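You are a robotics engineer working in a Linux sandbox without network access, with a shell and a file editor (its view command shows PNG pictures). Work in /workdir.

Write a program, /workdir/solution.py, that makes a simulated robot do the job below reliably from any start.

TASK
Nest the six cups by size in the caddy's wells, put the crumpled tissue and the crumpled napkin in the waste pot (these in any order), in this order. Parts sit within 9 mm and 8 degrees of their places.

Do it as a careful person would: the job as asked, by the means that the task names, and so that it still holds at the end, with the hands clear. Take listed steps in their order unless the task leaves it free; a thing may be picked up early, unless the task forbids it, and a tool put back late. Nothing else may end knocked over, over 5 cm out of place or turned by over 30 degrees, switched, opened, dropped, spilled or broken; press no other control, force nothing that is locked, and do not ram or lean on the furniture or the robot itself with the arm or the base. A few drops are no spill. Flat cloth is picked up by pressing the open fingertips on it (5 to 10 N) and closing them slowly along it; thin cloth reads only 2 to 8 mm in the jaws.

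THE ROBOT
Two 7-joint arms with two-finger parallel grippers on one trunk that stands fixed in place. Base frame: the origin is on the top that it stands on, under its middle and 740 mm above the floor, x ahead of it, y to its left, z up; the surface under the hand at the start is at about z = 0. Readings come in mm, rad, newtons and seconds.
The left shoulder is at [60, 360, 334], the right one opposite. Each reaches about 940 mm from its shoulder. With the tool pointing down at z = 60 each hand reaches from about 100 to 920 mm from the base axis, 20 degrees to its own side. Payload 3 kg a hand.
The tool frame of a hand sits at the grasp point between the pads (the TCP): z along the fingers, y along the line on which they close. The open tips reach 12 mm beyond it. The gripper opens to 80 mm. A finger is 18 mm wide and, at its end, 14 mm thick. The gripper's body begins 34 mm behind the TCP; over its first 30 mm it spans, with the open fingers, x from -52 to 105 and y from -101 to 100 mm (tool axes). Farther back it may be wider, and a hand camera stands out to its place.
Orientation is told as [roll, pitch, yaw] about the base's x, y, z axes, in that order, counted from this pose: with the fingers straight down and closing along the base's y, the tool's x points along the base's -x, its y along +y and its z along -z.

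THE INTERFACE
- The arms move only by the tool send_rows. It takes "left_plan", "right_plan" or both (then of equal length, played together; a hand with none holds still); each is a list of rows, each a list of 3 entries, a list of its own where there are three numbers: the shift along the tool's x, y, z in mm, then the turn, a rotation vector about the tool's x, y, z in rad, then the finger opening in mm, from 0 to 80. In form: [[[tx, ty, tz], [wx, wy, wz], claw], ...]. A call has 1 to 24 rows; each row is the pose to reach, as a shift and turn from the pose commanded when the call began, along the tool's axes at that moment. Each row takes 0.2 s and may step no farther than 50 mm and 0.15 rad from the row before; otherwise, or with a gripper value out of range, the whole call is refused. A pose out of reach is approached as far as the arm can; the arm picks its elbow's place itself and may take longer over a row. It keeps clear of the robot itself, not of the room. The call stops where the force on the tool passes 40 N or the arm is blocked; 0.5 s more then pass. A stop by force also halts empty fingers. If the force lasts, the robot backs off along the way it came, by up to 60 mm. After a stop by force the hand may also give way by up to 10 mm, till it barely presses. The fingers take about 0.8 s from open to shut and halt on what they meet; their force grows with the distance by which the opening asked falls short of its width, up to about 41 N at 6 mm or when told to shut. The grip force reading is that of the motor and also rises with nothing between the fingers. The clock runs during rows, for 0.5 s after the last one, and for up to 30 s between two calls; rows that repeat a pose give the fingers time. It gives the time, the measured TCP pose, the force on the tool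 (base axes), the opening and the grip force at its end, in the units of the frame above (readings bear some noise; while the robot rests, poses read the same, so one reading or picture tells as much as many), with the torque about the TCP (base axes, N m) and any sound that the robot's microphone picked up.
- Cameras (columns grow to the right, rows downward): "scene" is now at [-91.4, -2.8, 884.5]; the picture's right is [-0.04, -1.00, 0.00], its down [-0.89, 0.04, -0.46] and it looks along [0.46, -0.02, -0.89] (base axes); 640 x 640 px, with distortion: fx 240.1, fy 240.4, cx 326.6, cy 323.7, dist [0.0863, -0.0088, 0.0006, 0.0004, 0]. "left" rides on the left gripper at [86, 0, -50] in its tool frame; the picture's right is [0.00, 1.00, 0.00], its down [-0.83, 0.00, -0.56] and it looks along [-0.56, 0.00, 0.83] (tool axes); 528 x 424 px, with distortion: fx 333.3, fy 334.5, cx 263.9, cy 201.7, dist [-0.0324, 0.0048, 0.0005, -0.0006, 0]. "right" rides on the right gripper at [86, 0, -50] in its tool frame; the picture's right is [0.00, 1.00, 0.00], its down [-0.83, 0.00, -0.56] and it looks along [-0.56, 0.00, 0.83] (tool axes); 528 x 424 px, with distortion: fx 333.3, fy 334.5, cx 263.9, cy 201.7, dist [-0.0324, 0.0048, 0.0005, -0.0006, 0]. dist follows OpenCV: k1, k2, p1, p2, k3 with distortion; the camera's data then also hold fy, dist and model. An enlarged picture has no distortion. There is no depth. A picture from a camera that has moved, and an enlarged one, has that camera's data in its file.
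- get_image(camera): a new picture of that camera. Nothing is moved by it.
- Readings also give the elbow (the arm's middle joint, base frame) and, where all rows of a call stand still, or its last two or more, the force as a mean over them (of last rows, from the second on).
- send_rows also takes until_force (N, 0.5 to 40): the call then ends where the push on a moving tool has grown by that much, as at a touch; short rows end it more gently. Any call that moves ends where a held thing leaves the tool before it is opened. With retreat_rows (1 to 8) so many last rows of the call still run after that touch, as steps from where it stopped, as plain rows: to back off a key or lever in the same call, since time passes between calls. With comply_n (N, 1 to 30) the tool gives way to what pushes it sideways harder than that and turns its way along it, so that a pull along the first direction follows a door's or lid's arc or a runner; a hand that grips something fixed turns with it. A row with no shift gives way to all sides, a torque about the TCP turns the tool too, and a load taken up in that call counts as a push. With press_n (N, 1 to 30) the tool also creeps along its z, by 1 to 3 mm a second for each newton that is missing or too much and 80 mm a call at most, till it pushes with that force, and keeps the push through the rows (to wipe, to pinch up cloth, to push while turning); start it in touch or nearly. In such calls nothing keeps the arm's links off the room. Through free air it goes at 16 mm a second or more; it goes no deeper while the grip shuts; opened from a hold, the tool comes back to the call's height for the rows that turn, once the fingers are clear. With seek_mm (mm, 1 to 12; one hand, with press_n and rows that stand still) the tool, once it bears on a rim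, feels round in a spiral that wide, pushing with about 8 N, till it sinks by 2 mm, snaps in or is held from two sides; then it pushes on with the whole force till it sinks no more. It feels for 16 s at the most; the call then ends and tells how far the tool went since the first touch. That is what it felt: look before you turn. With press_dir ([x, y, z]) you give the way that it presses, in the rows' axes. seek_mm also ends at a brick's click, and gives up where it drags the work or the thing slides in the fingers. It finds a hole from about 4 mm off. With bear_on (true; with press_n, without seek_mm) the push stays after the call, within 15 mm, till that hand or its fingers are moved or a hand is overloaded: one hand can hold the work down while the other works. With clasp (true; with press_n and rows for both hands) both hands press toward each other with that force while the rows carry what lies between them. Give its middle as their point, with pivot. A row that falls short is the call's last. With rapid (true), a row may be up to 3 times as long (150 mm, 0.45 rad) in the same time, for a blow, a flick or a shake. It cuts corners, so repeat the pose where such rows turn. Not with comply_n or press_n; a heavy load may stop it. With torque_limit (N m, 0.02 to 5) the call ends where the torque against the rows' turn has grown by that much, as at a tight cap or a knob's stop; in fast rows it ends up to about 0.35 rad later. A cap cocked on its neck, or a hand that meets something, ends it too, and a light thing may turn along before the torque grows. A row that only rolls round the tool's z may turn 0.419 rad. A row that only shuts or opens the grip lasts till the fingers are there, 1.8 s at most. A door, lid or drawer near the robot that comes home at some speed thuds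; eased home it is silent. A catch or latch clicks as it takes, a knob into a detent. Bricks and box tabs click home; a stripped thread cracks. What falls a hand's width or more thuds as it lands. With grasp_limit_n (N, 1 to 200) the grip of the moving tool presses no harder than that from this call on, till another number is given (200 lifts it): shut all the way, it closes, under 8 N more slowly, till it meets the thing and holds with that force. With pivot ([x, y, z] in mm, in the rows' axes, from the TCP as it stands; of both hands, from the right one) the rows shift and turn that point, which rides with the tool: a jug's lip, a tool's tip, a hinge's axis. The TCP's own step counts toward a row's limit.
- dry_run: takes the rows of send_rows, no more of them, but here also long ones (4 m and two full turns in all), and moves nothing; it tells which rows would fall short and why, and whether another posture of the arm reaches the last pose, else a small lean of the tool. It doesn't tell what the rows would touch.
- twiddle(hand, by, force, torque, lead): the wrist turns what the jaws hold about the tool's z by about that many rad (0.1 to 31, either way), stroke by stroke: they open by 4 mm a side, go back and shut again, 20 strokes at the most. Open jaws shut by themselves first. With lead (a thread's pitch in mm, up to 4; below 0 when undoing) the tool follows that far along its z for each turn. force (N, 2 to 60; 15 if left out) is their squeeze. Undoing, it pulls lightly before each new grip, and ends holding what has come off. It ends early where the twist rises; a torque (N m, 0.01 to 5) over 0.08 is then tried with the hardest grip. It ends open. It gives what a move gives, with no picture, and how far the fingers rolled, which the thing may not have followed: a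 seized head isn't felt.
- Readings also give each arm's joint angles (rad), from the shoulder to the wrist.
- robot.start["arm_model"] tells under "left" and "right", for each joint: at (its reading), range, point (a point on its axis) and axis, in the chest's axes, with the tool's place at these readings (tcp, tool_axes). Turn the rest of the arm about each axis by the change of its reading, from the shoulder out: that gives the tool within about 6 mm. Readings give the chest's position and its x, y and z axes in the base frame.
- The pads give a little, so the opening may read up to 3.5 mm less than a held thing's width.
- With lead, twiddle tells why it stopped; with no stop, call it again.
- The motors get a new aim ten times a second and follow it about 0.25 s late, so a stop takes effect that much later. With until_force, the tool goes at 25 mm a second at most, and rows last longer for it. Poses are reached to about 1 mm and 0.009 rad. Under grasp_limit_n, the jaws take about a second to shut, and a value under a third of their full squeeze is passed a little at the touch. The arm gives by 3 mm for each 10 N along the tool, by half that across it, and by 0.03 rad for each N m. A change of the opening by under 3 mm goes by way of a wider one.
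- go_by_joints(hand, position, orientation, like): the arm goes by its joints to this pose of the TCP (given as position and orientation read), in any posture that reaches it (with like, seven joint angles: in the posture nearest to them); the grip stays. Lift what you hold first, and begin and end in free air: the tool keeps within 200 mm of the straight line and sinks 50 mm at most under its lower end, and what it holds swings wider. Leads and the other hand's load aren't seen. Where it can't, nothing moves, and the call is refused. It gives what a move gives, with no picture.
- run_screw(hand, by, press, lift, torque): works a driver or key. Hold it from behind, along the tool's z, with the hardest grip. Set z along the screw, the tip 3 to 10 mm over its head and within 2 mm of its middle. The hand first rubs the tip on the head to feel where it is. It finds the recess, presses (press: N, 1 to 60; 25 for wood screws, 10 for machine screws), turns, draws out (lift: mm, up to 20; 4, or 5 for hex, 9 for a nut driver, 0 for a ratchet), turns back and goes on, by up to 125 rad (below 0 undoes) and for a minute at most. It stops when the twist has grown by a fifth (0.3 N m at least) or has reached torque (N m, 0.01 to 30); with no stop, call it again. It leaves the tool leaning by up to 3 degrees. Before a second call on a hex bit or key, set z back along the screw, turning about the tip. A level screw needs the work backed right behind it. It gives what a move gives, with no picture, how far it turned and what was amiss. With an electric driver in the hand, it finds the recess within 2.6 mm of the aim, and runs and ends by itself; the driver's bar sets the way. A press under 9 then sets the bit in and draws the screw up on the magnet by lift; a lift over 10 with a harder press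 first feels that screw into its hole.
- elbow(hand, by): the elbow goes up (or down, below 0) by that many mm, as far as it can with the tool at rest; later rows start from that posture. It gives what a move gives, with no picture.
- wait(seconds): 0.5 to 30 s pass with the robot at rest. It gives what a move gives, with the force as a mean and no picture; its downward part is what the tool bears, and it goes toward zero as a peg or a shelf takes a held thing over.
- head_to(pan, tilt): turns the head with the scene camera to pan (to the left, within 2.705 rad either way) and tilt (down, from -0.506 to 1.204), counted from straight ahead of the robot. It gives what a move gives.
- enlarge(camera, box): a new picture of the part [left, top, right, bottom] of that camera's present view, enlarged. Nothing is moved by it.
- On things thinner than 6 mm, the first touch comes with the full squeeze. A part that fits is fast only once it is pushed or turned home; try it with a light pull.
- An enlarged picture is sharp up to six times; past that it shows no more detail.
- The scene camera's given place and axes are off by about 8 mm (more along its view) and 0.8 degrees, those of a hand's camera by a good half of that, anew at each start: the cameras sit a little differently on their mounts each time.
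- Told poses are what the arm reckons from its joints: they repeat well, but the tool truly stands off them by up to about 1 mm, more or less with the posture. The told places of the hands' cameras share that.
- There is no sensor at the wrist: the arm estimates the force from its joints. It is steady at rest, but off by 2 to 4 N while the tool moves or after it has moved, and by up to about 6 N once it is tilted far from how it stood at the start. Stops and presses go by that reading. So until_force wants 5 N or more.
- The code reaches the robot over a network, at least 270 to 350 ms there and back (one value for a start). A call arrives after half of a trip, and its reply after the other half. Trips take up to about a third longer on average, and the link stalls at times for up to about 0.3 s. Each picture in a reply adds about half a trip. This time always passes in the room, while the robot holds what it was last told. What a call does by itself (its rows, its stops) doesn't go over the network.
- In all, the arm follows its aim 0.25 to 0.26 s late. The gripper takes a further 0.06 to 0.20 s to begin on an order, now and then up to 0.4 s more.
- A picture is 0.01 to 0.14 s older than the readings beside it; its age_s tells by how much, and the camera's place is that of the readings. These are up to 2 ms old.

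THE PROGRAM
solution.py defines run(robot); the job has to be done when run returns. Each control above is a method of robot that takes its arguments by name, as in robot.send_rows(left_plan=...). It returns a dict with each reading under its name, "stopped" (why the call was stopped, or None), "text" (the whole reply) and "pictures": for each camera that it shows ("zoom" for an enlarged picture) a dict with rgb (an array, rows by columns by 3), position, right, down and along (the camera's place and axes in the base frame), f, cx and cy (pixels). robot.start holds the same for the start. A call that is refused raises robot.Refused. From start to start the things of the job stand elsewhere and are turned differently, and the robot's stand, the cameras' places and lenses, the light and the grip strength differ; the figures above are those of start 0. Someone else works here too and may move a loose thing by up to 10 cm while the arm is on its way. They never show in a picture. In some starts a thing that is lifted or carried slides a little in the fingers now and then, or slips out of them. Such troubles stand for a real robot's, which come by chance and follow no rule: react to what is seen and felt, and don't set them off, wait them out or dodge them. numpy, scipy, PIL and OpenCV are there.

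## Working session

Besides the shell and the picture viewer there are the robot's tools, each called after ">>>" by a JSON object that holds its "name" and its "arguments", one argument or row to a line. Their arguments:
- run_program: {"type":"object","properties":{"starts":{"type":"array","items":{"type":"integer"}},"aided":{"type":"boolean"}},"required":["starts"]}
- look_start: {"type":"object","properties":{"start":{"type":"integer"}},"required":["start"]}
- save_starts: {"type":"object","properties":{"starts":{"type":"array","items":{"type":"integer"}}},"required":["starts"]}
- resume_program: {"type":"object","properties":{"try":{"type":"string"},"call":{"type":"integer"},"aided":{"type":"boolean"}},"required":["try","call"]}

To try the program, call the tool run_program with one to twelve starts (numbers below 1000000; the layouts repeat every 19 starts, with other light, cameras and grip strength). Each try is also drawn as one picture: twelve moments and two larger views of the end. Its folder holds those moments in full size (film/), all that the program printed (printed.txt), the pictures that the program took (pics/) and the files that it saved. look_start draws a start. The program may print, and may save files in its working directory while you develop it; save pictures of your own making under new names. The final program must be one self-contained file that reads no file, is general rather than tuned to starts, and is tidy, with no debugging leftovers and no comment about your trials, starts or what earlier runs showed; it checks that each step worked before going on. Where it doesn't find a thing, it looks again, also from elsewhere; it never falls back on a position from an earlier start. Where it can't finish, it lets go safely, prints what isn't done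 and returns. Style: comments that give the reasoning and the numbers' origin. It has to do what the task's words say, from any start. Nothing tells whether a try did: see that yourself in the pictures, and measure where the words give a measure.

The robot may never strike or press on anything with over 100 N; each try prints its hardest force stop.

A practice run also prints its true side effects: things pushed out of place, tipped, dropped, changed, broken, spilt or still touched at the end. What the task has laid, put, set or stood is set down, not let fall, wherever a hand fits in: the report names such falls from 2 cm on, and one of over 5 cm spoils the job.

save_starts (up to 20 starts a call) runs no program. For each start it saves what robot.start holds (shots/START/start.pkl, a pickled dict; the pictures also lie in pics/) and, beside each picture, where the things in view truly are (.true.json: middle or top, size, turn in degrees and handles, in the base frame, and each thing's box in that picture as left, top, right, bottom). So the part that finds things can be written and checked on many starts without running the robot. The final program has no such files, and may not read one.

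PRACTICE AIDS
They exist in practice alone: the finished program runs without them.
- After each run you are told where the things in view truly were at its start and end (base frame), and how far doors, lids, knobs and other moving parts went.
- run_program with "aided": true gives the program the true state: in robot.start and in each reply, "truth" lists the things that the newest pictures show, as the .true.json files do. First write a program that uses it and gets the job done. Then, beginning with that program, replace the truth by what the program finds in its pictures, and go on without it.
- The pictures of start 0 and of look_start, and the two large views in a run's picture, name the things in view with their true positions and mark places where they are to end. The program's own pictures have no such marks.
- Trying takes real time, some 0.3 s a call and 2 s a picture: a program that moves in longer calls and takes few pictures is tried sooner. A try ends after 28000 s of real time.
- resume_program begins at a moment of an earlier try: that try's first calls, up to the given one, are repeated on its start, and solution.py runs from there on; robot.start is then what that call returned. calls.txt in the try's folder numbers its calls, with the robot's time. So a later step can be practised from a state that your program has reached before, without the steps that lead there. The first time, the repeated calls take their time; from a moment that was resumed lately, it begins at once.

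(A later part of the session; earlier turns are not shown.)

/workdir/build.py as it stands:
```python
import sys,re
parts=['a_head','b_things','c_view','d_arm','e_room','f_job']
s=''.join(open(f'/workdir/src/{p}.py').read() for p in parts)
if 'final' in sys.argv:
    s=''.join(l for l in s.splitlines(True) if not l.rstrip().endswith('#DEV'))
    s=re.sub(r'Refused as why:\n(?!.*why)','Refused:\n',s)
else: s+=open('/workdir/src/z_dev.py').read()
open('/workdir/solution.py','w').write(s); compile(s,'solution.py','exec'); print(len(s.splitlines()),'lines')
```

```bash
cd /workdir; cat src/a_head.py src/b_things.py src/e_room.py src/z_dev.py
```

```text
"""Nest the six cups by size in the caddy's wells, then put the two paper wads in its waste pot.

Each thing is handled in one round: survey the table with the head camera, choose an arm and hand
poses that are clear and in reach, look again with the hand camera from close by, pick, carry, set
down by touch, and check the result in a picture.

A large cup (93 mm) is wider than the jaws (80 mm), and a finger outside a cup would land on the
rim of the cup below it. So cups are held from inside, on the backs of the spread fingers.
The small cups go first, because the large stack would leave the hand no room over the small well.

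Lengths are in mm and angles in rad, in the base frame unless noted.
"""
import math
import re
from contextlib import suppress
from dataclasses import dataclass, replace
from functools import cached_property
from itertools import chain, islice, product

import cv2
import numpy as np
from scipy.ndimage import binary_fill_holes, gaussian_filter1d
from scipy.optimize import least_squares
from scipy.spatial.transform import Rotation


# ---------------------------------------------------------------------------------------------
# The things. Their sizes are measured in pictures; their places are found anew each time.
# ---------------------------------------------------------------------------------------------


@dataclass(frozen=True)
class Kind:
    name: str
    count: int
    height: float   # of a cup: to the middle of its rim's 3 mm bead
    radius: float   # of a cup: that of the bead's middle
    free: float   # finger gap for coming and going, with 8 mm or more to spare all round


@dataclass(frozen=True)
class CupSize(Kind):
    depth: float   # TCP under the rim when taking hold with upright fingers
    foot: float   # radius of the bottom
    pitch: float   # from rim to rim in a nested stack
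    touch: float   # finger gap at which the fingers' backs meet the wall
    well_u: float   # its well's place along the caddy
    well_radius: float
    well_height: float

    def grip_height(self, lean):
        """The TCP's height over the foot of a held cup. The fingers' slanted part would tilt the cup if it
        bore on the rim, so it is kept 3 above; it begins 6 behind the TCP, and its edge dips as the hand leans."""
        return self.height - np.clip(3 - 10 * abs(lean[1]), 0, self.depth)


SMALL = CupSize("small cup", 3, 67.0, 28.85, free=4.0, depth=1.0, foot=21.0, pitch=9.0, touch=23.0,
                well_u=0.0, well_radius=27.7, well_height=36.4)
LARGE = CupSize("large cup", 3, 154.0, 44.55, free=24.0, depth=3.0, foot=28.5, pitch=13.0, touch=55.0,
                well_u=-79.0, well_radius=35.85, well_height=48.4)
WAD = Kind("paper wad", 2, 26.0, 20.0, free=62.0)   # the tissue and the napkin are handled alike
ORDER = (SMALL, LARGE, WAD)
SAME = 25.0   # sightings nearer than this are of one thing, as the smallest is 35 wide

# The caddy's frame: u along the board toward the pot, v across, the origin in the board's middle.
BOARD, BOARD_TOP = (125.0, 56.0), 14.0   # half length and half width; the floor of wells and pot
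POT, POT_U, POT_TOP, POT_WALL = (40.0, 49.5), 81.0, 69.0, 4.5   # outer half sizes
TABLE = (np.array([40.0, -580.0]), np.array([760.0, 580.0]))   # the part that the arms can serve
MIDDLE = np.array([450.0, 0.0])   # both arms reach it with ease
UP = np.array([0.0, 0.0, 1.0])


class Setback(Exception):
    """A step didn't work out. The table is then surveyed again and the round begins anew."""


def wrap(angle):
    return (angle + np.pi) % (2 * np.pi) - np.pi


def turn_z(angle):
    c, s = np.cos(angle), np.sin(angle)
    return np.array([[c, -s, 0], [s, c, 0], [0, 0, 1.0]])


def unit(angle):
    return np.stack([np.cos(angle), np.sin(angle)], -1)


def around(count):
    return unit(np.arange(count) * 2 * np.pi / count)


def lifted(xy, z):
    xy = np.asarray(xy, float)
    return np.concatenate([xy, np.broadcast_to(z, xy.shape[:-1])[..., None]], -1)


def apart(a, b):
    """The distance between two places, seen from above."""
    return float(np.hypot(a[0] - b[0], a[1] - b[1]))


def box_distance(local, half):
    """The distance to a box about the origin, below 0 inside it."""
    over = abs(local) - half
    return np.linalg.norm(np.maximum(over, 0), axis=-1) + np.minimum(over.max(-1), 0)


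def cone(foot, foot_radius, rim, rim_radius):
    """Points round both ends of an upright cup."""
    flat = lifted(around(24), 0.0)
    return np.concatenate([foot + foot_radius * flat, rim + rim_radius * flat])


@dataclass(eq=False)
class Thing:
    kind: Kind
    at: np.ndarray
    outline: np.ndarray = None   # of a wad, seen from above

    def width(self, heading):
        return float(np.ptp(self.outline @ unit(heading)))


@dataclass
class Caddy:
    at: np.ndarray
    yaw: float

    def place(self, u, v=0.0):
        return self.at + u * unit(self.yaw) + v * unit(self.yaw + np.pi / 2)

    def local(self, xy):
        return (xy - self.at) @ turn_z(self.yaw)[:2, :2]

    def corners(self, u, half, *heights):
        return np.array([[*self.place(u + a * half[0], b * half[1]), z]
                         for a in (-1, 1) for b in (-1, 1) for z in heights])


# ---------------------------------------------------------------------------------------------
# What stands where, and the room that it leaves for a hand
# ---------------------------------------------------------------------------------------------


def block(xs, ys, zs):
    """Points that fill a box, at most 15 mm apart."""
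    sides = [np.linspace(a, b, int((b - a) / 15) + 2) for a, b in (xs, ys, zs)]
    return np.stack(np.meshgrid(*sides), -1).reshape(-1, 3)


def column_distance(points, columns):
    """From each point to the nearest of some upright cylinders (x, y, radius, top), below 0 inside."""
    x, y, radius, top = np.array(columns, float).T
    beside, above = np.hypot(points[:, :1] - x, points[:, 1:2] - y) - radius, points[:, 2:] - top
    return (np.hypot(np.maximum(beside, 0), np.maximum(above, 0)) + np.minimum(np.maximum(beside, above), 0)).min(1)


# The hand without its fingers, in the tool frame: as told, and measured where nothing was told.
HAND = np.concatenate([
    block((-31, 31), (-103, 103), (-110, -33)),   # the gripper's body
    block((-55, -40), (-18, 18), (-86, -44)),   # the box on its back
    block((40, 113), (-17, 17), (-89, -47)),   # the camera on its stalk
    lifted(95 * around(24), -112.0),   # the arm's last link, whichever way its bulge points
    lifted(60 * around(12), -200.0)])
HOUSING_RADIUS = 58.0
OPEN_FINGERS = np.array([[x, side * (WAD.free / 2 + y), z] for side in (-1, 1) for x in (-10, 10)
                         for y, z in ((0, 12), (15, 12), (15, -6), (27, -24))])


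class Room:
    def __init__(self, arms):
        self.arms = arms
        # As columns: the camera's post with its foot and bracket, and each arm's plate and upright links.
        self.own = [(0, 0, 30, 900), (0, 0, 55, 80), (45, 0, 32, 105)] + [
            (*arm.shoulder[:2], radius, top) for arm in arms for radius, top in ((105, 30), (80, 150), (65, 650))]
        self.wall = 720.0   # it stands at least 730 ahead
        self.caddy = None
        self.loose = []   # the things on the table
        self.done = dict.fromkeys(ORDER, 0)   # how many are in the caddy

    def things(self, kind):
        return [thing for thing in self.loose if thing.kind is kind]

    def missing(self, kind):
        return kind.count - self.done[kind] - len(self.things(kind))

    def seat(self, size):
        """The height of the next cup's foot."""
        return BOARD_TOP + self.done[size] * size.pitch

    def mouth(self, size):
        """The radius and height of the ring that the next cup enters: the well's or the top cup's."""
        if self.done[size]:
            return size.radius, self.seat(size) - size.pitch + size.height
        return size.well_radius, size.well_height

    def columns(self, skip=None):
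        """The loose things and the two stacks."""
        found = [(*thing.at, thing.kind.radius + 2, thing.kind.height + 2) for thing in self.loose if thing is not skip]
        for size in (SMALL, LARGE):
            radius, top = self.mouth(size)
            found.append((*self.caddy.place(size.well_u), radius + 2, top + 2))
        return found

    def tallest(self):
        return max(top for *_, top in self.columns() + [(POT_TOP,)])

    def distance(self, points, skip=None):
        """From each point to the nearest thing or the wall."""
        local = lifted(self.caddy.local(points[:, :2]), points[:, 2])
        return np.min([column_distance(points, self.columns(skip)), self.wall - points[:, 0],
                       box_distance(local, (*BOARD, BOARD_TOP)),
                       box_distance(local - [POT_U, 0, 0], (*POT, POT_TOP))], axis=0)

    def clearance(self, arm, pose, skip=None, shape=HAND):
        """Everything stands on the table, so what is clear at a pose is clear straight above it too."""
        points = pose.to_base(shape)
        gaps = self.distance(np.vstack([points, arm.housing(pose)]), skip)
        return min(gaps[:len(points)].min(), gaps[len(points):].min() - HOUSING_RADIUS, points[:len(HAND), 2].min())

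    def cost(self, arm, pose, travel, skip=None, shape=HAND):
        """How awkward it is to come down to a pose from the travel height; infinite under 6 mm of room."""
        strain = max(arm.strain(pose), arm.strain(pose.at_height(travel)))
        room = self.clearance(arm, pose, skip, shape) if strain < np.inf else 0
        if room < 6:
            return np.inf
        # The arm keeps clear of the robot by itself, but near it a refusal is likely: it holds the
        # wrist and the last link about 210 off the other arm's upright axis.
        own = column_distance(np.vstack([pose.to_base(HAND), arm.wrist(pose)]), self.own)
        own = min(own[:-1].min(), own[-1] - 75)
        across = min(apart(point, other.shoulder) for other in self.arms if other is not arm
                     for point in (arm.wrist(pose), pose.at - 112 * pose.axes[:, 2]))
        leaning = 6 * pose.lean @ pose.lean - 5 * min(0, pose.lean[1]) + 30 * max(0, pose.lean[1] - 0.55)
        return strain + leaning + (max(0, 30 - room) / 9) ** 2 + max(0, 30 - own) / 8 + (max(0, 255 - across) / 14) ** 2

    def in_sight(self, view, thing):
        """Whether the picture has to show a thing that is there: framed, and with nothing in the way."""
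        top = lifted(thing.at + thing.kind.radius * around(8), thing.kind.height)
        rays = top + np.linspace(0.02, 0.9, 40)[:, None, None] * (view.position - top)
        rays = rays[rays[..., 0] > 60]   # the head camera looks past its own post
        return (view.shown(top) == 1 and (self.distance(rays, thing) > 0).all()
                and (column_distance(rays, self.own) > 0).all()
                and all((np.linalg.norm(rays - arm.shoulder, axis=1) > 175).all() for arm in self.arms))

    def note(self, view, kind, seen):
        """Take over what a picture shows of a kind, and keep what it couldn't have shown.
        From afar the tissue is easily missed, so a wad is kept in any case."""
        unseen = [old for old in self.things(kind) if all(apart(old.at, new.at) > 30 for new in seen)
                  and (kind is WAD or not self.in_sight(view, old))]
        wanted = kind.count - self.done[kind]
        if len(seen) + len(unseen) > wanted:   # one has been moved: most likely the nearest
            unseen.sort(key=lambda old: -min((apart(old.at, new.at) for new in seen), default=0))
        self.loose = [thing for thing in self.loose if thing.kind is not kind] + (seen + unseen)[:wanted]

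    def take_stock(self, view, low, high):
        """Find the loose things in a picture, the tall ones first, as they hide what is behind them.
        Returns the cups' rims. What was found is left out of the picture from then on."""
        view.hide(self.caddy.corners(0, np.add(BOARD, 4), 0, BOARD_TOP))
        view.hide(self.caddy.corners(POT_U, np.add(POT, 4), 0, POT_TOP + 2))
        for size in (SMALL, LARGE):
            (radius, top), well = self.mouth(size), self.caddy.place(size.well_u)
            view.hide(cone(lifted(well, BOARD_TOP), size.well_radius + 4, lifted(well, top + 2), radius + 6))
        rims = []
        for size in (LARGE, SMALL):
            found = find_rings(view, size.radius, size.height, low, high)
            self.note(view, size, [Thing(size, ring.at) for ring in found])
            rims += found
            for cup in self.things(size):
                view.hide(cone(lifted(cup.at, 0), size.foot + 4, lifted(cup.at, size.height + 1), size.radius + 4))
        # The seams on the robot's shoulders, the bolts on its plates and the wall's joints look creased too.
        for arm in self.arms:
            view.hide(cone(arm.shoulder - 60 * UP, 80.0, arm.shoulder + 60 * UP, 80.0))
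        self.note(view, WAD, [wad for wad in find_wads(view, low, high) if wad.at[0] < self.wall - 10
                              and all(apart(wad.at, column) > column[2] + 15 for column in self.own)])
        return rims

    def free_spots(self, thing):
        """Places where a thing could stand with room for a hand, the nearest to the table's middle first."""
        spots = grid([280, -400], [601, 401], 40.0).reshape(-1, 2)
        rooms = np.minimum(self.distance(lifted(spots, 5.0), thing), column_distance(lifted(spots, 5.0), self.own))
        spots = [spot for spot in spots[rooms > thing.kind.radius + 45] if apart(spot, thing.at) > 100
                 and all(apart(spot, other.at) > 150 for other in self.loose if other is not thing)]
        return sorted(spots, key=lambda spot: apart(spot, MIDDLE))


import pickle as _pk
_S = {'t': 0.0, 'truth': [], 'n': 0, 'log': open('log.txt', 'w') if __name__ != 'vis' else None}
def LOG(text, level=1):
    if _S['log'] is None: return
    line = '%6.1f #%d %s' % (_S['t'], _S['n'], str(text).replace('np.float64', '').replace('array', '').replace('\n', ' '))
    _S['log'].write(line + '\n'); _S['log'].flush()
_print = print
def print(*a):
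    LOG(' '.join(map(str, a))); _print(*a)
class SPY:
    def __init__(s, r): s.r, s.start, s.Refused = r, r.start, r.Refused
    def __getattr__(s, n):
        def f(**k):
            _S['n'] += 1
            rep = getattr(s.r, n)(**k)
            _S['t'] = rep.get('time_s', _S['t'])
            if rep.get('truth'):
                _S['truth'] = rep['truth'] + ([o for o in _S['truth'] if o not in rep['truth']] if n == 'enlarge' and _S.get('last') == 'enlarge' else [])
            _S['last'] = n
            if n in ('get_image', 'enlarge'):
                import sys; fr = sys._getframe(); tags = []
                while fr: tags.append(fr.f_code.co_name); fr = fr.f_back
                p = list(rep['pictures'].values())[0]
                _S.setdefault('pics', []).append(dict(n=_S['n'], position=p['position'], cx=p['cx'], tags=tags[1:7], truth=rep.get('truth'), rep={a: b for a, b in rep.items() if a not in ('pictures', 'truth', 'text')}))
                _pk.dump(_S['pics'], open('pics.pkl', 'wb'))
            if rep.get('stopped') and 'as much as was asked' not in rep['stopped']: LOG('STOP %s %s' % (n, rep['stopped']))
            if 'thud' in rep.get('text', '') or 'ound' in rep.get('text', '').replace('round', ''): LOG('TEXT ' + rep['text'][:300])
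            return rep
        return f
def _near(kind, at):
    key = {'small cup': 'small', 'large cup': 'large', 'paper wad': 'crumpled', 'caddy': 'caddy'}[kind]
    c = [o for o in _S['truth'] if key in o['name']]
    return min(c, key=lambda o: apart(o['centre'], at)) if c else None
def CHECK_THING(t):
    o = _near(t.kind.name, t.at)
    LOG('seen %s %s err %s' % (t.kind.name, t.at.round(1), o and (t.at - o['centre'][:2]).round(1)), 2)
def CHECK_ROOM(room):
    o = _near('caddy', room.caddy.at)
    out = 'survey caddy %s %.0f err %s' % (room.caddy.at.round(), np.degrees(wrap(room.caddy.yaw)), o and ((room.caddy.at - o['centre'][:2]).round(), round(np.degrees(wrap(room.caddy.yaw - np.radians(o['yaw']))), 1)))
    for t in room.loose:
        o = _near(t.kind.name, t.at); out += ' %s%s%s' % (t.kind.name[0], t.at.round().astype(int), 'e%.0f' % apart(o['centre'], t.at) if o else '')
    LOG(out)
def CHECK_HOLD(size, rim, foot):
    o = _near(size.name, rim)
    if o and abs(o['centre'][2] - (rim + foot)[2] / 2) < 40: LOG('   true: mid err %s tilt %s (seen %.1f) foot z err %.1f' % (((rim + foot) / 2 - o['centre']).round(1), o['tilt'], np.degrees(apart(rim, foot) / size.height), foot[2] - o['foot_top_z'][0]), 2)
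def CHECK_SWING(arm, pose):
    turn, shift, out = np.eye(3), arm.chest, []
    for angle, at, point, axis in zip(arm.reading("joint angles"), arm.model["at"], arm.model["point"], arm.model["axis"]):
        place = turn @ point + shift; out.append(place)
        turn = turn @ Rotation.from_rotvec((angle - at) * np.array(axis)).as_matrix()
        shift = place - turn @ point
    axis = pose.axes[:, 2]; back = pose.at - WRIST_BACK * axis; m, r = arm.wrist(pose) - back, out[5] - back
    _S.setdefault('swing', []).append((_S['n'], arm.side, *pose.at, pose.yaw, pose.lean[1], np.linalg.norm(m + back - arm.shoulder), np.arctan2(np.cross(m, r) @ axis, m @ r), *arm.reading("joint angles"), *out[3]))
    np.save('swing.npy', np.array(_S['swing']))
def CHECK_GRIP(arm):
    p = arm.measured(); o = _near('paper wad', p.at)
    if not o: return ''
    t = p.to_tool(np.array(o['centre']))
    return 'true %s [%3.0f %3.0f y%4.0f t%3.0f] lean %.2f z %.1f' % (o['name'][9:], t[0], t[2], (o['yaw'] - np.degrees(p.yaw) + 90) % 180 - 90, o['tilt'], p.lean[1], p.at[2])
```

```bash
cd /workdir; cat x17.py; cat xb.sh; awk '{print $1,$2,$4}' runs/072_start30013/calls.txt | sed -n 330,470p | tr '\n' ';'; ls runs/072_start30013/pics | grep png | tr '\n' ' '; ls runs/072_start30013/film
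```

```text
def run(robot):
    import pickle
    class R:
        def __init__(s, r): s.r, s.Refused = r, r.Refused; s.start = {**START, **{k: v for k, v in r.start.items() if k != 'pictures'}}
        def __getattr__(s, n): return getattr(s.r, n)
    START = {'pictures': {'scene': robot.get_image(camera='scene')['pictures']['scene']}}
    job = Job(SPY(R(robot)))
    job.mounts = {k: np.array(v) for k, v in {'scene': [0.5735577575104318, 9.618886913644998, -10.964811842621696, 0.0026600065982510484, -0.0021784368578301994, 0.005468625862697577], 'left': [-5.424494177118622, -4.709514713719941, -9.259641709470353, -0.0003713674228329603, 0.0030826760640892763, 0.008441490231649246], 'right': [4.833559450752562, 3.0537266463550874, 3.8224121933463553, 0.001355073379416999, -7.845992422472427e-05, 0.004325131026262684]}.items()}
    job.calibrate = lambda: None
    job.room.done[SMALL] = job.room.done[LARGE] = 3
    for arm in job.arms: arm.opening = arm.gap
    job.work()
#!/bin/bash
python3 build.py; cat $1 >> solution.py
330 588.6 send_rows;331 590.2 go_by_joints;332 590.6 enlarge;333 591.1 enlarge;334 593.2 dry_run;335 598.5 send_rows;336 598.8 get_image;337 600.3 dry_run;338 602.9 send_rows;339 603.2 get_image;340 604.5 dry_run;341 607.4 send_rows;342 607.7 get_image;343 609.4 dry_run;344 612.2 send_rows;345 612.6 get_image;346 614.0 dry_run;347 618.4 send_rows;348 618.8 get_image;349 623.3 send_rows;350 624.8 go_by_joints;351 625.1 dry_run;352 629.5 send_rows;353 629.9 get_image;354 631.8 dry_run;355 634.4 send_rows;356 634.8 get_image;357 636.1 dry_run;358 639.1 send_rows;359 639.5 get_image;360 645.0 send_rows;361 646.4 go_by_joints;362 647.1 dry_run;363 650.3 send_rows;364 650.6 get_image;365 652.0 send_rows;366 655.6 send_rows;367 657.0 go_by_joints;368 657.3 enlarge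;369 657.8 enlarge;370 660.0 dry_run;371 665.2 send_rows;372 665.6 get_image;373 667.0 dry_run;374 669.7 send_rows;375 670.0 get_image;376 671.4 dry_run;377 674.2 send_rows;378 674.6 get_image;379 676.2 dry_run;380 679.0 send_rows;381 679.3 get_image;382 680.6 dry_run;383 685.1 send_rows;384 685.5 get_image;385 689.9 send_rows;386 691.3 go_by_joints;387 691.6 dry_run;388 696.1 send_rows;389 696.4 get_image;390 698.1 dry_run;391 701.0 send_rows;392 701.3 get_image;393 702.5 dry_run;394 705.4 send_rows;395 705.7 get_image;396 707.3 dry_run;397 710.1 send_rows;398 710.5 get_image;399 712.0 dry_run;400 716.4 send_rows;401 716.8 get_image;402 721.7 send_rows;403 723.1 go_by_joints;404 723.5 dry_run;405 727.5 send_rows;406 727.8 get_image;407 729.1 dry_run;408 731.9 send_rows;409 732.2 get_image;410 733.4 dry_run;411 736.2 send_rows;412 736.5 get_image;413 738.1 dry_run;414 741.0 send_rows;415 741.3 get_image;416 742.7 dry_run;417 747.1 send_rows;418 747.4 get_image;419 751.9 send_rows;420 753.3 go_by_joints;421 753.6 dry_run;422 757.0 send_rows;423 757.3 get_image;424 758.9 dry_run;425 761.6 send_rows;426 761.9 get_image;427 763.1 dry_run;428 765.9 send_rows;429 766.2 get_image;430 768.0 dry_run;431 770.9 send_rows;432 771.2 get_image;433 772.8 dry_run;434 777.3 send_rows;435 777.6 get_image;436 782.6 send_rows;437 784.0 go_by_joints;438 784.5 enlarge;439 784.9 enlarge;440 786.9 dry_run;441 791.9 send_rows;442 792.2 get_image;443 792.8 dry_run;444 794.6 send_rows;445 795.0 get_image;446 800.6 send_rows;447 802.2 go_by_joints;448 802.6 enlarge;449 803.0 enlarge;450 805.2 dry_run;451 810.4 send_rows;452 810.8 get_image;453 812.4 dry_run;454 815.0 send_rows;455 815.3 get_image;456 816.6 dry_run;457 819.4 send_rows;458 819.7 get_image;459 821.6 dry_run;460 824.6 send_rows;461 825.0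 get_image;462 826.2 dry_run;463 830.7 send_rows;464 831.0 get_image;465 835.7 send_rows;466 837.1 go_by_joints;467 837.4 dry_run;468 841.8 send_rows;469 842.2 get_image;470 843.9 dry_run;000_left.png 000_right.png 000_scene.png 006_zoom.png 007_zoom.png 013_left.png 017_left.png 021_left.png 025_left.png 029_left.png 037_right.png 041_right.png 045_right.png 049_right.png 053_right.png 057_zoom.png 058_zoom.png 059_zoom.png 061_zoom.png 066_left.png 070_left.png 075_left.png 077_left.png 081_left.png 083_left.png 089_left.png 096_zoom.png 097_zoom.png 102_left.png 105_left.png 110_left.png 112_left.png 116_left.png 118_left.png 124_left.png 130_zoom.png 131_zoom.png 143_left.png 146_left.png 151_left.png 153_left.png 156_left.png 158_left.png 164_left.png 170_zoom.png 171_zoom.png 174_left.png 178_left.png 182_left.png 185_left.png 188_left.png 190_left.png 196_left.png 199_zoom.png 200_zoom.png 204_right.png 207_right.png 211_right.png 213_right.png 217_right.png 219_right.png 225_right.png 228_zoom.png 229_zoom.png 258_left.png 261_left.png 267_left.png 278_zoom.png 279_zoom.png 283_left.png 286_left.png 291_left.png 293_left.png 296_left.png 298_left.png 306_left.png 310_zoom.png 311_zoom.png 314_left.png 319_left.png 322_left.png 324_left.png 327_left.png 330_left.png 332_left.png 341_left.png 345_zoom.png 346_zoom.png 350_right.png 355_right.png 358_right.png 360_right.png 363_right.png 366_right.png 368_right.png 378_zoom.png 379_zoom.png 382_left.png 385_left.png 389_left.png 392_left.png 395_left.png 400_right.png 403_right.png 406_right.png 412_right.png 416_zoom.png 417_zoom.png 420_left.png 423_left.png 427_left.png 430_left.png 433_left.png 438_right.png 441_right.png 444_right.png 448_right.png 451_right.png 456_left.png 459_left.png 462_left.png 465_left.png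 468_left.png 474_right.png 477_right.png 480_right.png 483_right.png 486_right.png 489_zoom.png 490_zoom.png 494_left.png 497_left.png 500_zoom.png 501_zoom.png 504_left.png 507_left.png 510_left.png 513_left.png 516_left.png 522_right.png 525_right.png 528_right.png 531_right.png 534_right.png 539_left.png 542_left.png 546_left.png 549_left.png 552_left.png 557_right.png 560_right.png 563_right.png 566_right.png 569_right.png 573_zoom.png 574_zoom.png 577_left.png 580_left.png 583_zoom.png 584_zoom.png 587_left.png 590_left.png 593_left.png 596_left.png 599_left.png 605_right.png 608_right.png 611_right.png 614_right.png 617_right.png 622_left.png 625_left.png 628_left.png 632_left.png 635_left.png 640_right.png 643_right.png 646_right.png 649_right.png 652_right.png 655_zoom.png 656_zoom.png 659_left.png 663_left.png 666_zoom.png 667_zoom.png 670_left.png 673_left.png 676_left.png 679_left.png 682_left.png 687_right.png 690_right.png 693_right.png 697_right.png 700_right.png 705_left.png 708_left.png 711_left.png 714_left.png 717_left.png 722_right.png 725_right.png 729_right.png 732_right.png 735_right.png 738_zoom.png 739_zoom.png 742_left.png 745_left.png 748_zoom.png 749_zoom.png 752_left.png 755_left.png 758_left.png 761_left.png 765_left.png 770_right.png 773_right.png 776_right.png 779_right.png 782_right.png 787_left.png 790_left.png 793_left.png 796_left.png 799_left.png 805_right.png 808_right.png 811_right.png 814_right.png 817_right.png 00_0s.png
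01_52s.png
02_92s.png
03_150s.png
04_214s.png
05_332s.png
06_466s.png
07_674s.png
08_792s.png
09_981s.png
10_1146s.png
11_1384s.png
```

View /workdir/runs/072_start30013/film.png

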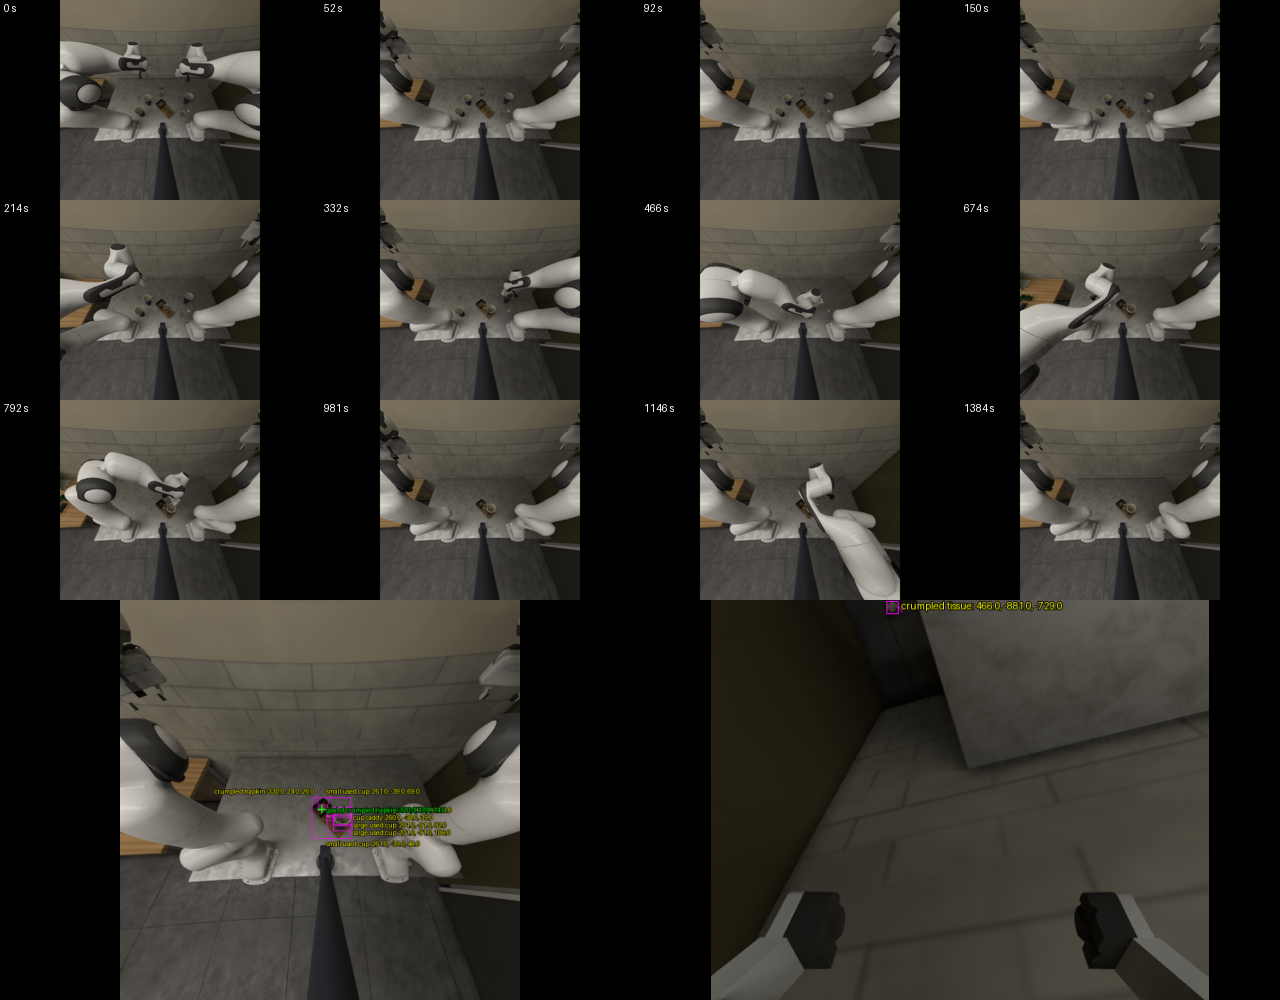

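```bash
cd /workdir; for d in runs/0[5-7]*; do s=${d##*start}; s=${s%%_*}; if [ $((s % 19)) -eq 12 ]; then echo "== $d"; grep -E "plan .* wad|wad gap|left the tool|pot gap" $d/log.txt 2>/dev/null | cut -c1-220; fi; done
```

```text
== runs/050_start221
   0.0 #0 short right goal [ 450. -420.   38.] now [ 510.8 -317.8   37.6]: stopped in row 6 (right hand): the held thing left the tool; the commanded pose is now the measured one
   0.0 #0 short right goal [ 450. -420.   38.] now [ 529.2 -288.1   38. ]: stopped in row 4 (right hand): the held thing left the tool; the commanded pose is now the measured one
   0.0 #0 short right goal [ 450. -420.   38.] now [ 521.3 -301.4   38.3]: stopped in row 5 (right hand): the held thing left the tool; the commanded pose is now the measured one
   0.0 #0 short right goal [ 450. -420.   38.] now [ 492.9 -348.5   38.5]: stopped in row 8 (right hand): the held thing left the tool; the commanded pose is now the measured one
== runs/051_start221
== runs/052_start202
  90.9 #45 plan left paper wad at [424. 332.] cost 6.4 pick yaw -2.09 lean -0.15 room 33 place yaw -2.09 lean [ 0.   -0.15] z 16 room 33 refusals 0 spot None
 112.1 #54 wad gap 33.8 alike 0.92 true napkin [  0   4 y  15 t  0] lean -0.15 z 15.5
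 118.8 #59 plan left paper wad at [426. 334.] cost 8.0 pick yaw 1.05 lean 0.30 room 35 place yaw 1.05 lean [0.  0.3] z 17 room 35 refusals 0 spot None
 137.5 #68 wad gap 33.2 alike 0.88 true napkin [ -3   4 y  13 t  0] lean 0.30 z 16.8
 144.2 #73 plan left paper wad at [432. 330.] cost 6.8 pick yaw 1.31 lean 0.30 room 33 place yaw 1.31 lean [0.  0.3] z 17 room 33 refusals 0 spot None
 156.5 #81 wad gap 33.5 alike 0.90 true napkin [ -6   3 y  -1 t  0] lean 0.30 z 16.8
 163.2 #86 plan left paper wad at [434. 328.] cost 8.7 pick yaw 1.31 lean 0.15 room 23 place yaw 1.31 lean [0.   0.15] z 16 room 23 refusals 0 spot None
 175.8 #94 wad gap 34.0 alike 0.91 true napkin [ -3   3 y  -1 t  0] lean 0.15 z 15.9
 182.2 #99 plan left paper wad at [436. 326.] cost 7.8 pick yaw 1.31 lean 0.15 room 23 place yaw 1.31 lean [0.   0.15] z 16 room 23 refusals 0 spot None
 194.4 #107 wad gap 33.5 alike 0.89 true napkin [ -7   3 y  -0 t  0] lean 0.15 z 15.5
 201.2 #112 plan left paper wad at [439. 326.] cost 7.4 pick yaw 1.05 lean 0.15 room 24 place yaw 1.05 lean [0.   0.15] z 16 room 24 refusals 0 spot None
 213.8 #120 wad gap 33.2 alike 0.86 true napkin [ -3   4 y  13 t  0] lean 0.15 z 16.0
 220.4 #125 plan left paper wad at [442. 325.] cost 6.8 pick yaw 0.79 lean 0.30 room 34 place yaw 0.79 lean [0.  0.3] z 17 room 34 refusals 0 spot None
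 233.1 #133 wad gap 35.4 alike 0.89 true napkin [ -1   5 y  26 t  0] lean 0.30 z 17.1
 239.8 #138 plan left paper wad at [444. 324.] cost 6.0 pick yaw 1.05 lean 0.30 room 36 place yaw 1.05 lean [0.  0.3] z 17 room 36 refusals 0 spot None
 252.4 #146 wad gap 32.9 alike 0.87 true napkin [ -3   4 y  10 t  0] lean 0.30 z 16.9
 259.2 #151 plan left paper wad at [447. 322.] cost 7.6 pick yaw 1.05 lean 0.45 room 33 place yaw 1.05 lean [0.   0.45] z 17 room 33 refusals 0 spot None
 271.8 #159 wad gap 32.9 alike 0.80 true napkin [ -3   4 y  10 t  0] lean 0.45 z 17.2
== runs/052_start221
  93.1 #45 plan left paper wad at [424. 332.] cost 6.6 pick yaw -2.09 lean -0.15 room 33 place yaw -2.09 lean [ 0.   -0.15] z 16 room 33 refusals 0 spot None
 114.2 #54 wad gap 33.9 alike 0.95 true napkin [  1   3 y  16 t  0] lean -0.15 z 15.4
 121.1 #59 plan left paper wad at [428. 334.] cost 7.3 pick yaw 1.05 lean 0.30 room 36 place yaw 1.05 lean [0.  0.3] z 17 room 36 refusals 0 spot None
 139.2 #68 wad gap 33.3 alike 0.87 true napkin [  1   5 y  12 t  0] lean 0.30 z 16.7
 146.2 #73 plan left paper wad at [432. 334.] cost 5.7 pick yaw 1.05 lean 0.30 room 38 place yaw 1.05 lean [0.  0.3] z 17 room 38 refusals 0 spot None
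 157.8 #81 wad gap 33.0 alike 0.90 true napkin [  1   5 y  11 t  0] lean 0.30 z 16.7
 164.9 #86 plan left paper wad at [433. 334.] cost 6.3 pick yaw 1.05 lean 0.15 room 28 place yaw 1.05 lean [0.   0.15] z 16 room 28 refusals 0 spot None
 177.3 #94 wad gap 33.0 alike 0.88 true napkin [  3   4 y   9 t  0] lean 0.15 z 15.5
 184.1 #99 plan left paper wad at [434. 332.] cost 5.7 pick yaw 1.05 lean 0.15 room 26 place yaw 1.05 lean [0.   0.15] z 16 room 26 refusals 0 spot None
 195.8 #107 wad gap 32.6 alike 0.91 true napkin [  3   4 y  10 t  0] lean 0.15 z 15.5
 202.5 #112 plan left paper wad at [436. 332.] cost 6.5 pick yaw 0.79 lean 0.15 room 26 place yaw 0.79 lean [0.   0.15] z 16 room 26 refusals 0 spot None
 214.8 #120 wad gap 35.2 alike 0.93 true napkin [  3   4 y  23 t  0] lean 0.15 z 15.7
 221.9 #125 plan left paper wad at [438. 330.] cost 7.0 pick yaw 1.05 lean 0.15 room 27 place yaw 1.05 lean [0.   0.15] z 16 room 27 refusals 0 spot None
 234.5 #133 wad gap 32.6 alike 0.89 true napkin [  3   4 y   9 t  0] lean 0.15 z 15.1
 241.4 #138 plan left paper wad at [439. 330.] cost 5.6 pick yaw 1.05 lean 0.15 room 27 place yaw 1.05 lean [0.   0.15] z 16 room 27 refusals 0 spot None
 253.1 #146 wad gap 33.0 alike 0.91 true napkin [  2   4 y   9 t  0] lean 0.16 z 15.9
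 260.0 #151 plan left paper wad at [440. 329.] cost 6.8 pick yaw -2.09 lean -0.15 room 36 place yaw -2.09 lean [ 0.   -0.15] z 16 room 36 refusals 0 spot None
 278.0 #160 wad gap 32.6 alike 0.91 true napkin [ -3   4 y  10 t  0] lean -0.15 z 15.2
== runs/053_start240
 570.6 #346 plan left paper wad at [426. 332.] cost 7.6 pick yaw -2.09 lean 0.00 room 48 place yaw -2.40 lean [-0.  -0.1] z 48 room 10 refusals 0 spot None
 581.2 #349 plan left paper wad at [427. 336.] cost 8.2 pick yaw -1.83 lean 0.00 room 48 place yaw -2.40 lean [-0.  -0.1] z 48 room 10 refusals 0 spot None
 593.7 #357 wad gap 33.2 alike 0.88 
 600.1 #361 plan left paper wad at [429. 333.] cost 6.1 pick yaw -2.40 lean -0.10 room 126 place yaw -2.41 lean [-0.  -0.1] z 48 room 10 refusals 0 spot None
 609.8 #367 pot gap 33.2 z 48.1 short 0.3
 629.8 #379 plan right paper wad at [ 231. -327.] cost 15.0 pick yaw 0.26 lean 0.60 room 23 place yaw 0.74 lean [0.  0.3] z 57 room 10 refusals 0 spot None
 637.9 #383 plan right paper wad at [ 232. -330.] cost 14.0 pick yaw 0.26 lean 0.60 room 23 place yaw 0.74 lean [0.  0.3] z 57 room 10 refusals 1 spot None
 650.0 #391 wad gap 32.8 alike 0.22 
 660.1 #399 wad gap 33.0 alike 0.92 
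 667.0 #403 plan right paper wad at [ 225. -333.] cost 6.1 pick yaw 0.74 lean 0.30 room 129 place yaw 0.74 lean [0.  0.3] z 57 room 10 refusals 0 spot None
 676.2 #409 pot gap 33.0 z 57.0 short 0.1
== runs/053_start259
 553.4 #312 plan left paper wad at [425. 334.] cost 8.2 pick yaw -2.09 lean 0.00 room 48 place yaw -2.40 lean [-0.  -0.1] z 48 room 10 refusals 0 spot None
 563.2 #315 plan left paper wad at [428. 336.] cost 8.5 pick yaw -1.83 lean 0.00 room 48 place yaw -2.40 lean [-0.  -0.1] z 48 room 10 refusals 0 spot None
 576.5 #323 wad gap 33.0 alike 0.91 
 583.0 #327 plan left paper wad at [428. 332.] cost 6.4 pick yaw -2.40 lean -0.10 room 126 place yaw -2.41 lean [-0.  -0.1] z 48 room 10 refusals 0 spot None
 592.8 #333 pot gap 33.0 z 47.9 short -0.1
 613.6 #345 plan right paper wad at [ 230. -328.] cost 15.5 pick yaw 0.26 lean 0.60 room 23 place yaw 0.74 lean [0.  0.3] z 57 room 10 refusals 0 spot None
 620.9 #348 plan right paper wad at [ 232. -330.] cost 13.4 pick yaw 0.26 lean 0.60 room 23 place yaw 0.74 lean [0.  0.3] z 57 room 10 refusals 0 spot None
 633.4 #356 wad gap 32.8 alike 0.25 
 644.4 #364 wad gap 32.8 alike 0.90 
 651.5 #368 plan right paper wad at [ 232. -330.] cost 5.8 pick yaw 0.74 lean 0.30 room 130 place yaw 0.73 lean [0.  0.3] z 57 room 10 refusals 0 spot None
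 660.2 #374 pot gap 32.5 z 84.7 short 27.7
 662.6 #377 plan right paper wad at [ 232. -330.] cost 10.3 pick yaw 0.73 lean 0.30 room 128 place yaw 0.26 lean [0.  0.6] z 17 room 23 refusals 1 spot [ 232.5 -329.5]
 836.9 #766 plan right paper wad at [ 212. -335.] cost 24.2 pick yaw 0.26 lean 0.60 room 23 place yaw 3.14 lean [0. 0.] z 14 room 43 refusals 5 spot [480.   0.]
 841.5 #769 plan right paper wad at [ 213. -336.] cost 11.3 pick yaw -0.00 lean 0.60 room 23 place yaw 3.14 lean [0. 0.] z 14 room 43 refusals 0 spot [480.   0.]
 859.5 #781 plan right paper wad at [ 212. -335.] cost 19.0 pick yaw -0.00 lean 0.60 room 23 place yaw 0.74 lean [0.  0.3] z 57 room 10 refusals 0 spot None
 866.2 #784 plan right paper wad at [ 212. -335.] cost 17.1 pick yaw 0.00 lean 0.60 room 23 place yaw 0.74 lean [0.  0.3] z 57 room 10 refusals 0 spot None
 890.4 #801 plan right paper wad at [ 212. -334.] cost 26.7 pick yaw 0.26 lean 0.60 room 23 place yaw 0.74 lean [0.  0.3] z 57 room 10 refusals 4 spot None
 894.7 #804 plan right paper wad at [ 212. -336.] cost 16.9 pick yaw 0.00 lean 0.60 room 23 place yaw 0.74 lean [0.  0.3] z 57 room 10 refusals 0 spot None
== runs/053_start278
 524.9 #305 plan left paper wad at [424. 332.] cost 7.9 pick yaw -2.36 lean 0.00 room 48 place yaw -2.40 lean [-0.  -0.1] z 48 room 10 refusals 0 spot None
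 536.4 #309 plan left paper wad at [426. 335.] cost 7.9 pick yaw -1.83 lean 0.00 room 48 place yaw -2.40 lean [-0.  -0.1] z 48 room 10 refusals 0 spot None
 549.6 #317 wad gap 33.2 alike 0.89 
 556.1 #321 plan left paper wad at [427. 335.] cost 6.1 pick yaw -2.40 lean -0.10 room 127 place yaw -2.41 lean [-0.  -0.1] z 48 room 10 refusals 0 spot None
 566.1 #327 pot gap 33.2 z 47.7 short -0.6
 585.9 #339 plan right paper wad at [ 230. -328.] cost 15.5 pick yaw 0.26 lean 0.60 room 23 place yaw 0.74 lean [0.  0.3] z 57 room 10 refusals 0 spot None
 593.4 #343 plan right paper wad at [ 232. -331.] cost 13.9 pick yaw 0.26 lean 0.60 room 23 place yaw 0.74 lean [0.  0.3] z 57 room 10 refusals 1 spot None
 605.6 #351 wad gap 32.6 alike 0.31 
 616.0 #359 wad gap 32.8 alike 0.89 
 623.5 #363 plan right paper wad at [ 233. -334.] cost 5.8 pick yaw 0.74 lean 0.30 room 129 place yaw 0.73 lean [0.  0.3] z 57 room 10 refusals 0 spot None
 632.9 #369 pot gap 32.8 z 57.1 short 0.2
== runs/054_start297
 544.0 #312 plan left paper wad at [424. 332.] cost 7.5 pick yaw -2.09 lean 0.00 room 48 place yaw -2.40 lean [-0.  -0.1] z 48 room 10 refusals 0 spot None
 554.0 #315 plan left paper wad at [426. 336.] cost 8.8 pick yaw -1.83 lean 0.00 room 48 place yaw -2.40 lean [-0.  -0.1] z 48 room 10 refusals 0 spot None
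 567.4 #323 wad gap 33.5 alike 0.90 
 574.1 #327 plan left paper wad at [427. 333.] cost 6.1 pick yaw -2.40 lean -0.10 room 127 place yaw -2.41 lean [-0.  -0.1] z 48 room 10 refusals 0 spot None
 584.5 #333 pot gap 33.2 z 48.0 short 0.1
 605.2 #345 plan right paper wad at [ 230. -328.] cost 14.8 pick yaw 0.26 lean 0.60 room 23 place yaw 0.74 lean [0.  0.3] z 57 room 10 refusals 0 spot None
 612.8 #349 plan right paper wad at [ 234. -330.] cost 13.2 pick yaw 0.26 lean 0.60 room 23 place yaw 0.74 lean [0.  0.3] z 57 room 10 refusals 1 spot None
 625.8 #357 wad gap 32.4 alike 0.21 
 636.7 #365 wad gap 33.5 alike 0.97 
 643.7 #369 plan right paper wad at [ 240. -329.] cost 5.8 pick yaw 0.74 lean 0.30 room 128 place yaw 0.73 lean [0.  0.3] z 57 room 10 refusals 0 spot None
 653.7 #375 pot gap 33.5 z 57.2 short 0.5
== runs/054_start316
 568.8 #349 plan left paper wad at [425. 334.] cost 7.7 pick yaw -2.09 lean 0.00 room 48 place yaw -2.40 lean [-0.  -0.1] z 48 room 10 refusals 0 spot None
 578.9 #352 plan left paper wad at [427. 336.] cost 8.4 pick yaw -1.83 lean 0.00 room 48 place yaw -2.40 lean [-0.  -0.1] z 48 room 10 refusals 0 spot None
 591.8 #360 wad gap 33.1 alike 0.91 
 598.4 #364 plan left paper wad at [428. 334.] cost 6.1 pick yaw -2.40 lean -0.10 room 127 place yaw -2.41 lean [-0.  -0.1] z 48 room 10 refusals 0 spot None
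 608.6 #370 pot gap 33.1 z 48.0 short 0.1
 628.6 #382 plan right paper wad at [ 230. -326.] cost 14.6 pick yaw 0.26 lean 0.60 room 23 place yaw 0.75 lean [0.  0.3] z 57 room 10 refusals 0 spot None
 636.3 #385 plan right paper wad at [ 232. -328.] cost 12.5 pick yaw 0.26 lean 0.60 room 23 place yaw 0.75 lean [0.  0.3] z 57 room 10 refusals 0 spot None
 648.5 #393 wad gap 32.6 alike 0.26 
 659.2 #401 wad gap 32.8 alike 0.95 
 666.2 #405 plan right paper wad at [ 230. -330.] cost 5.8 pick yaw 0.75 lean 0.30 room 128 place yaw 0.74 lean [0.  0.3] z 57 room 10 refusals 0 spot None
 675.8 #411 pot gap 32.8 z 57.0 short 0.1
== runs/054_start335
 549.5 #356 plan left paper wad at [424. 331.] cost 7.4 pick yaw -2.36 lean 0.00 room 48 place yaw -2.39 lean [-0.  -0.1] z 48 room 10 refusals 0 spot None
 560.6 #360 plan left paper wad at [427. 336.] cost 7.8 pick yaw -1.83 lean 0.00 room 48 place yaw -2.39 lean [-0.  -0.1] z 48 room 10 refusals 0 spot None
 574.0 #368 wad gap 33.3 alike 0.86 
 580.6 #372 plan left paper wad at [427. 334.] cost 6.1 pick yaw -2.39 lean -0.10 room 126 place yaw -2.40 lean [-0.  -0.1] z 48 room 10 refusals 0 spot None
 590.1 #378 pot gap 33.3 z 48.2 short 0.3
 610.4 #390 plan right paper wad at [ 230. -328.] cost 14.8 pick yaw 0.26 lean 0.60 room 23 place yaw 0.75 lean [0.  0.3] z 57 room 10 refusals 0 spot None
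 617.8 #394 plan right paper wad at [ 232. -330.] cost 13.6 pick yaw 0.26 lean 0.60 room 23 place yaw 0.75 lean [0.  0.3] z 57 room 10 refusals 1 spot None
 630.3 #402 wad gap 32.5 alike 0.25 
 640.9 #410 wad gap 32.6 alike 0.94 
 647.5 #414 plan right paper wad at [ 229. -332.] cost 5.8 pick yaw 0.75 lean 0.30 room 128 place yaw 0.73 lean [0.  0.3] z 57 room 10 refusals 0 spot None
 656.7 #420 pot gap 32.6 z 56.9 short -0.2
== runs/059_start354
 506.7 #305 plan left paper wad at [424. 332.] cost 7.4 pick yaw -2.09 lean 0.00 room 48 place yaw -2.40 lean [-0.  -0.1] z 48 room 10 refusals 0 spot None
 516.4 #308 plan left paper wad at [426. 334.] cost 7.7 pick yaw -1.83 lean 0.00 room 48 place yaw -2.40 lean [-0.  -0.1] z 48 room 10 refusals 0 spot None
 528.9 #316 wad gap 33.2 alike 0.91 
 535.4 #320 plan left paper wad at [424. 332.] cost 6.1 pick yaw -2.39 lean -0.10 room 128 place yaw -2.41 lean [-0.  -0.1] z 48 room 10 refusals 0 spot None
 544.8 #326 pot gap 33.2 z 48.1 short 0.3
 563.2 #338 plan right paper wad at [ 230. -328.] cost 14.9 pick yaw 0.26 lean 0.60 room 23 place yaw 0.74 lean [0.  0.3] z 57 room 10 refusals 0 spot None
 570.4 #342 plan right paper wad at [ 233. -330.] cost 14.6 pick yaw 0.26 lean 0.60 room 23 place yaw 0.74 lean [0.  0.3] z 57 room 10 refusals 1 spot None
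 581.7 #350 wad gap 31.5 alike 0.22 
 591.8 #358 wad gap 32.5 alike 0.90 
 598.5 #362 plan right paper wad at [ 224. -333.] cost 5.8 pick yaw 0.75 lean 0.30 room 128 place yaw 0.73 lean [0.  0.3] z 57 room 10 refusals 0 spot None
 607.6 #368 pot gap 32.5 z 56.9 short -0.2
== runs/066_start411
 575.1 #324 plan right paper wad at [425. 333.] cost 10.3 pick yaw 3.93 lean 0.30 room 39 place yaw 0.98 lean [0.  0.2] z 53 room 13 refusals 0 spot None
 588.8 #328 plan right paper wad at [428. 334.] cost 11.2 pick yaw 4.19 lean 0.45 room 33 place yaw 0.98 lean [0.  0.2] z 53 room 13 refusals 0 spot None
 602.5 #336 wad gap 33.5 alike 0.79 
 615.2 #341 plan right paper wad at [428. 333.] cost 6.5 pick yaw 0.98 lean 0.20 room 126 place yaw 0.96 lean [0.  0.2] z 53 room 13 refusals 0 spot None
 629.7 #348 pot gap 33.5 z 52.5 short 0.4 off [-0.1 -0.4 -0.9]
 647.8 #360 plan right paper wad at [ 232. -328.] cost 17.5 pick yaw 0.79 lean 0.60 room 23 place yaw 0.98 lean [0.  0.3] z 57 room 8 refusals 1 spot None
 655.9 #363 plan right paper wad at [ 233. -331.] cost 12.5 pick yaw 0.52 lean 0.60 room 23 place yaw 0.98 lean [0.  0.3] z 57 room 8 refusals 0 spot None
 669.2 #371 wad gap 32.9 alike 0.92 
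 676.5 #375 plan right paper wad at [ 235. -328.] cost 7.2 pick yaw 0.98 lean 0.30 room 126 place yaw 0.96 lean [0.  0.3] z 57 room 8 refusals 0 spot None
 691.2 #382 pot gap 32.5 z 57.2 short -0.2 off [ 0.9 -0.4  0.4]
== runs/067_start525
 576.6 #311 plan left paper wad at [426. 336.] cost 9.7 pick yaw 1.05 lean 0.15 room 44 place yaw 0.75 lean [0.  0.2] z 53 room 13 refusals 0 spot None
 585.4 #314 plan left paper wad at [427. 336.] cost 9.6 pick yaw 1.05 lean 0.15 room 44 place yaw 0.75 lean [0.  0.2] z 53 room 13 refusals 0 spot None
 598.2 #322 wad gap 33.6 alike 0.77 
 604.9 #326 plan left paper wad at [428. 336.] cost 7.0 pick yaw 0.75 lean 0.20 room 126 place yaw 0.74 lean [0.  0.2] z 53 room 13 refusals 0 spot None
 620.1 #333 pot gap 33.6 z 53.1 short 0.0 off [-0.2  0.3  0.2]
 637.2 #344 plan right paper wad at [ 231. -327.] cost 16.7 pick yaw 0.26 lean 0.60 room 23 place yaw 0.75 lean [0.  0.3] z 57 room 8 refusals 0 spot None
 645.9 #347 plan right paper wad at [ 232. -330.] cost 14.4 pick yaw 0.26 lean 0.60 room 23 place yaw 0.75 lean [0.  0.3] z 57 room 8 refusals 0 spot None
 658.5 #355 wad gap 32.9 alike 0.43 
 669.5 #363 wad gap 33.1 alike 0.96 
 676.6 #367 plan right paper wad at [ 234. -330.] cost 7.1 pick yaw 0.75 lean 0.30 room 125 place yaw 0.74 lean [0.  0.3] z 57 room 8 refusals 0 spot None
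 691.4 #374 pot gap 32.9 z 57.4 short 0.0 off [0.7 0.  0.8]
== runs/068_start7536
 542.4 #313 plan left paper wad at [426. 334.] cost 9.5 pick yaw 0.79 lean 0.15 room 44 place yaw 0.75 lean [0.  0.2] z 53 room 13 refusals 0 spot None
 550.3 #316 plan left paper wad at [428. 335.] cost 9.4 pick yaw 1.05 lean 0.15 room 44 place yaw 0.75 lean [0.  0.2] z 53 room 13 refusals 0 spot None
 563.2 #324 wad gap 33.6 alike 0.76 
 569.7 #328 plan left paper wad at [428. 332.] cost 7.1 pick yaw 0.75 lean 0.20 room 125 place yaw 0.74 lean [0.  0.2] z 53 room 13 refusals 0 spot None
 584.1 #335 pot gap 33.6 z 52.8 short 0.8 off [-0.2  0.3 -0.5]
 601.7 #347 plan right paper wad at [ 232. -328.] cost 17.2 pick yaw 0.26 lean 0.60 room 23 place yaw 0.75 lean [0.  0.3] z 57 room 8 refusals 1 spot None
 609.6 #351 plan right paper wad at [ 233. -330.] cost 15.6 pick yaw 0.26 lean 0.60 room 23 place yaw 0.75 lean [0.  0.3] z 57 room 8 refusals 1 spot None
 622.6 #359 wad gap 32.8 alike 0.33 
 633.6 #367 wad gap 33.2 alike 0.88 
 640.2 #371 plan right paper wad at [ 233. -332.] cost 7.1 pick yaw 0.75 lean 0.30 room 125 place yaw 0.74 lean [0.  0.3] z 57 room 8 refusals 0 spot None
 654.5 #378 pot gap 33.0 z 57.5 short -0.2 off [0.4 0.1 1. ]
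== runs/072_start30013
```

```bash
cd /workdir; grep -l "left the tool" runs/*/log.txt runs/*/printed.txt | sed 's,/[a-z]*.txt,,' | sort -u; grep -h "plan .* wad" runs/06[5-9]*/log.txt runs/070*/log.txt | awk '{for(i=1;i<=NF;i++) if($i=="lean"){print $(i+1); break}}' | sort | uniq -c
```

```text
runs/029_start14
runs/036_start202
runs/037_start202
runs/042_start202
runs/043_start203
runs/044_start203
runs/045_start203
runs/046_start221
runs/050_start221
runs/052_start17
runs/053_start224
runs/068_start5534
runs/072_start30013
      1 -0.00
      2 -0.10
      2 -0.15
      8 -0.20
      2 -0.30
      3 -0.45
      9 0.00
      2 0.10
     54 0.15
     48 0.20
     88 0.30
      1 0.40
     48 0.45
     44 0.60
      2 0.75
```

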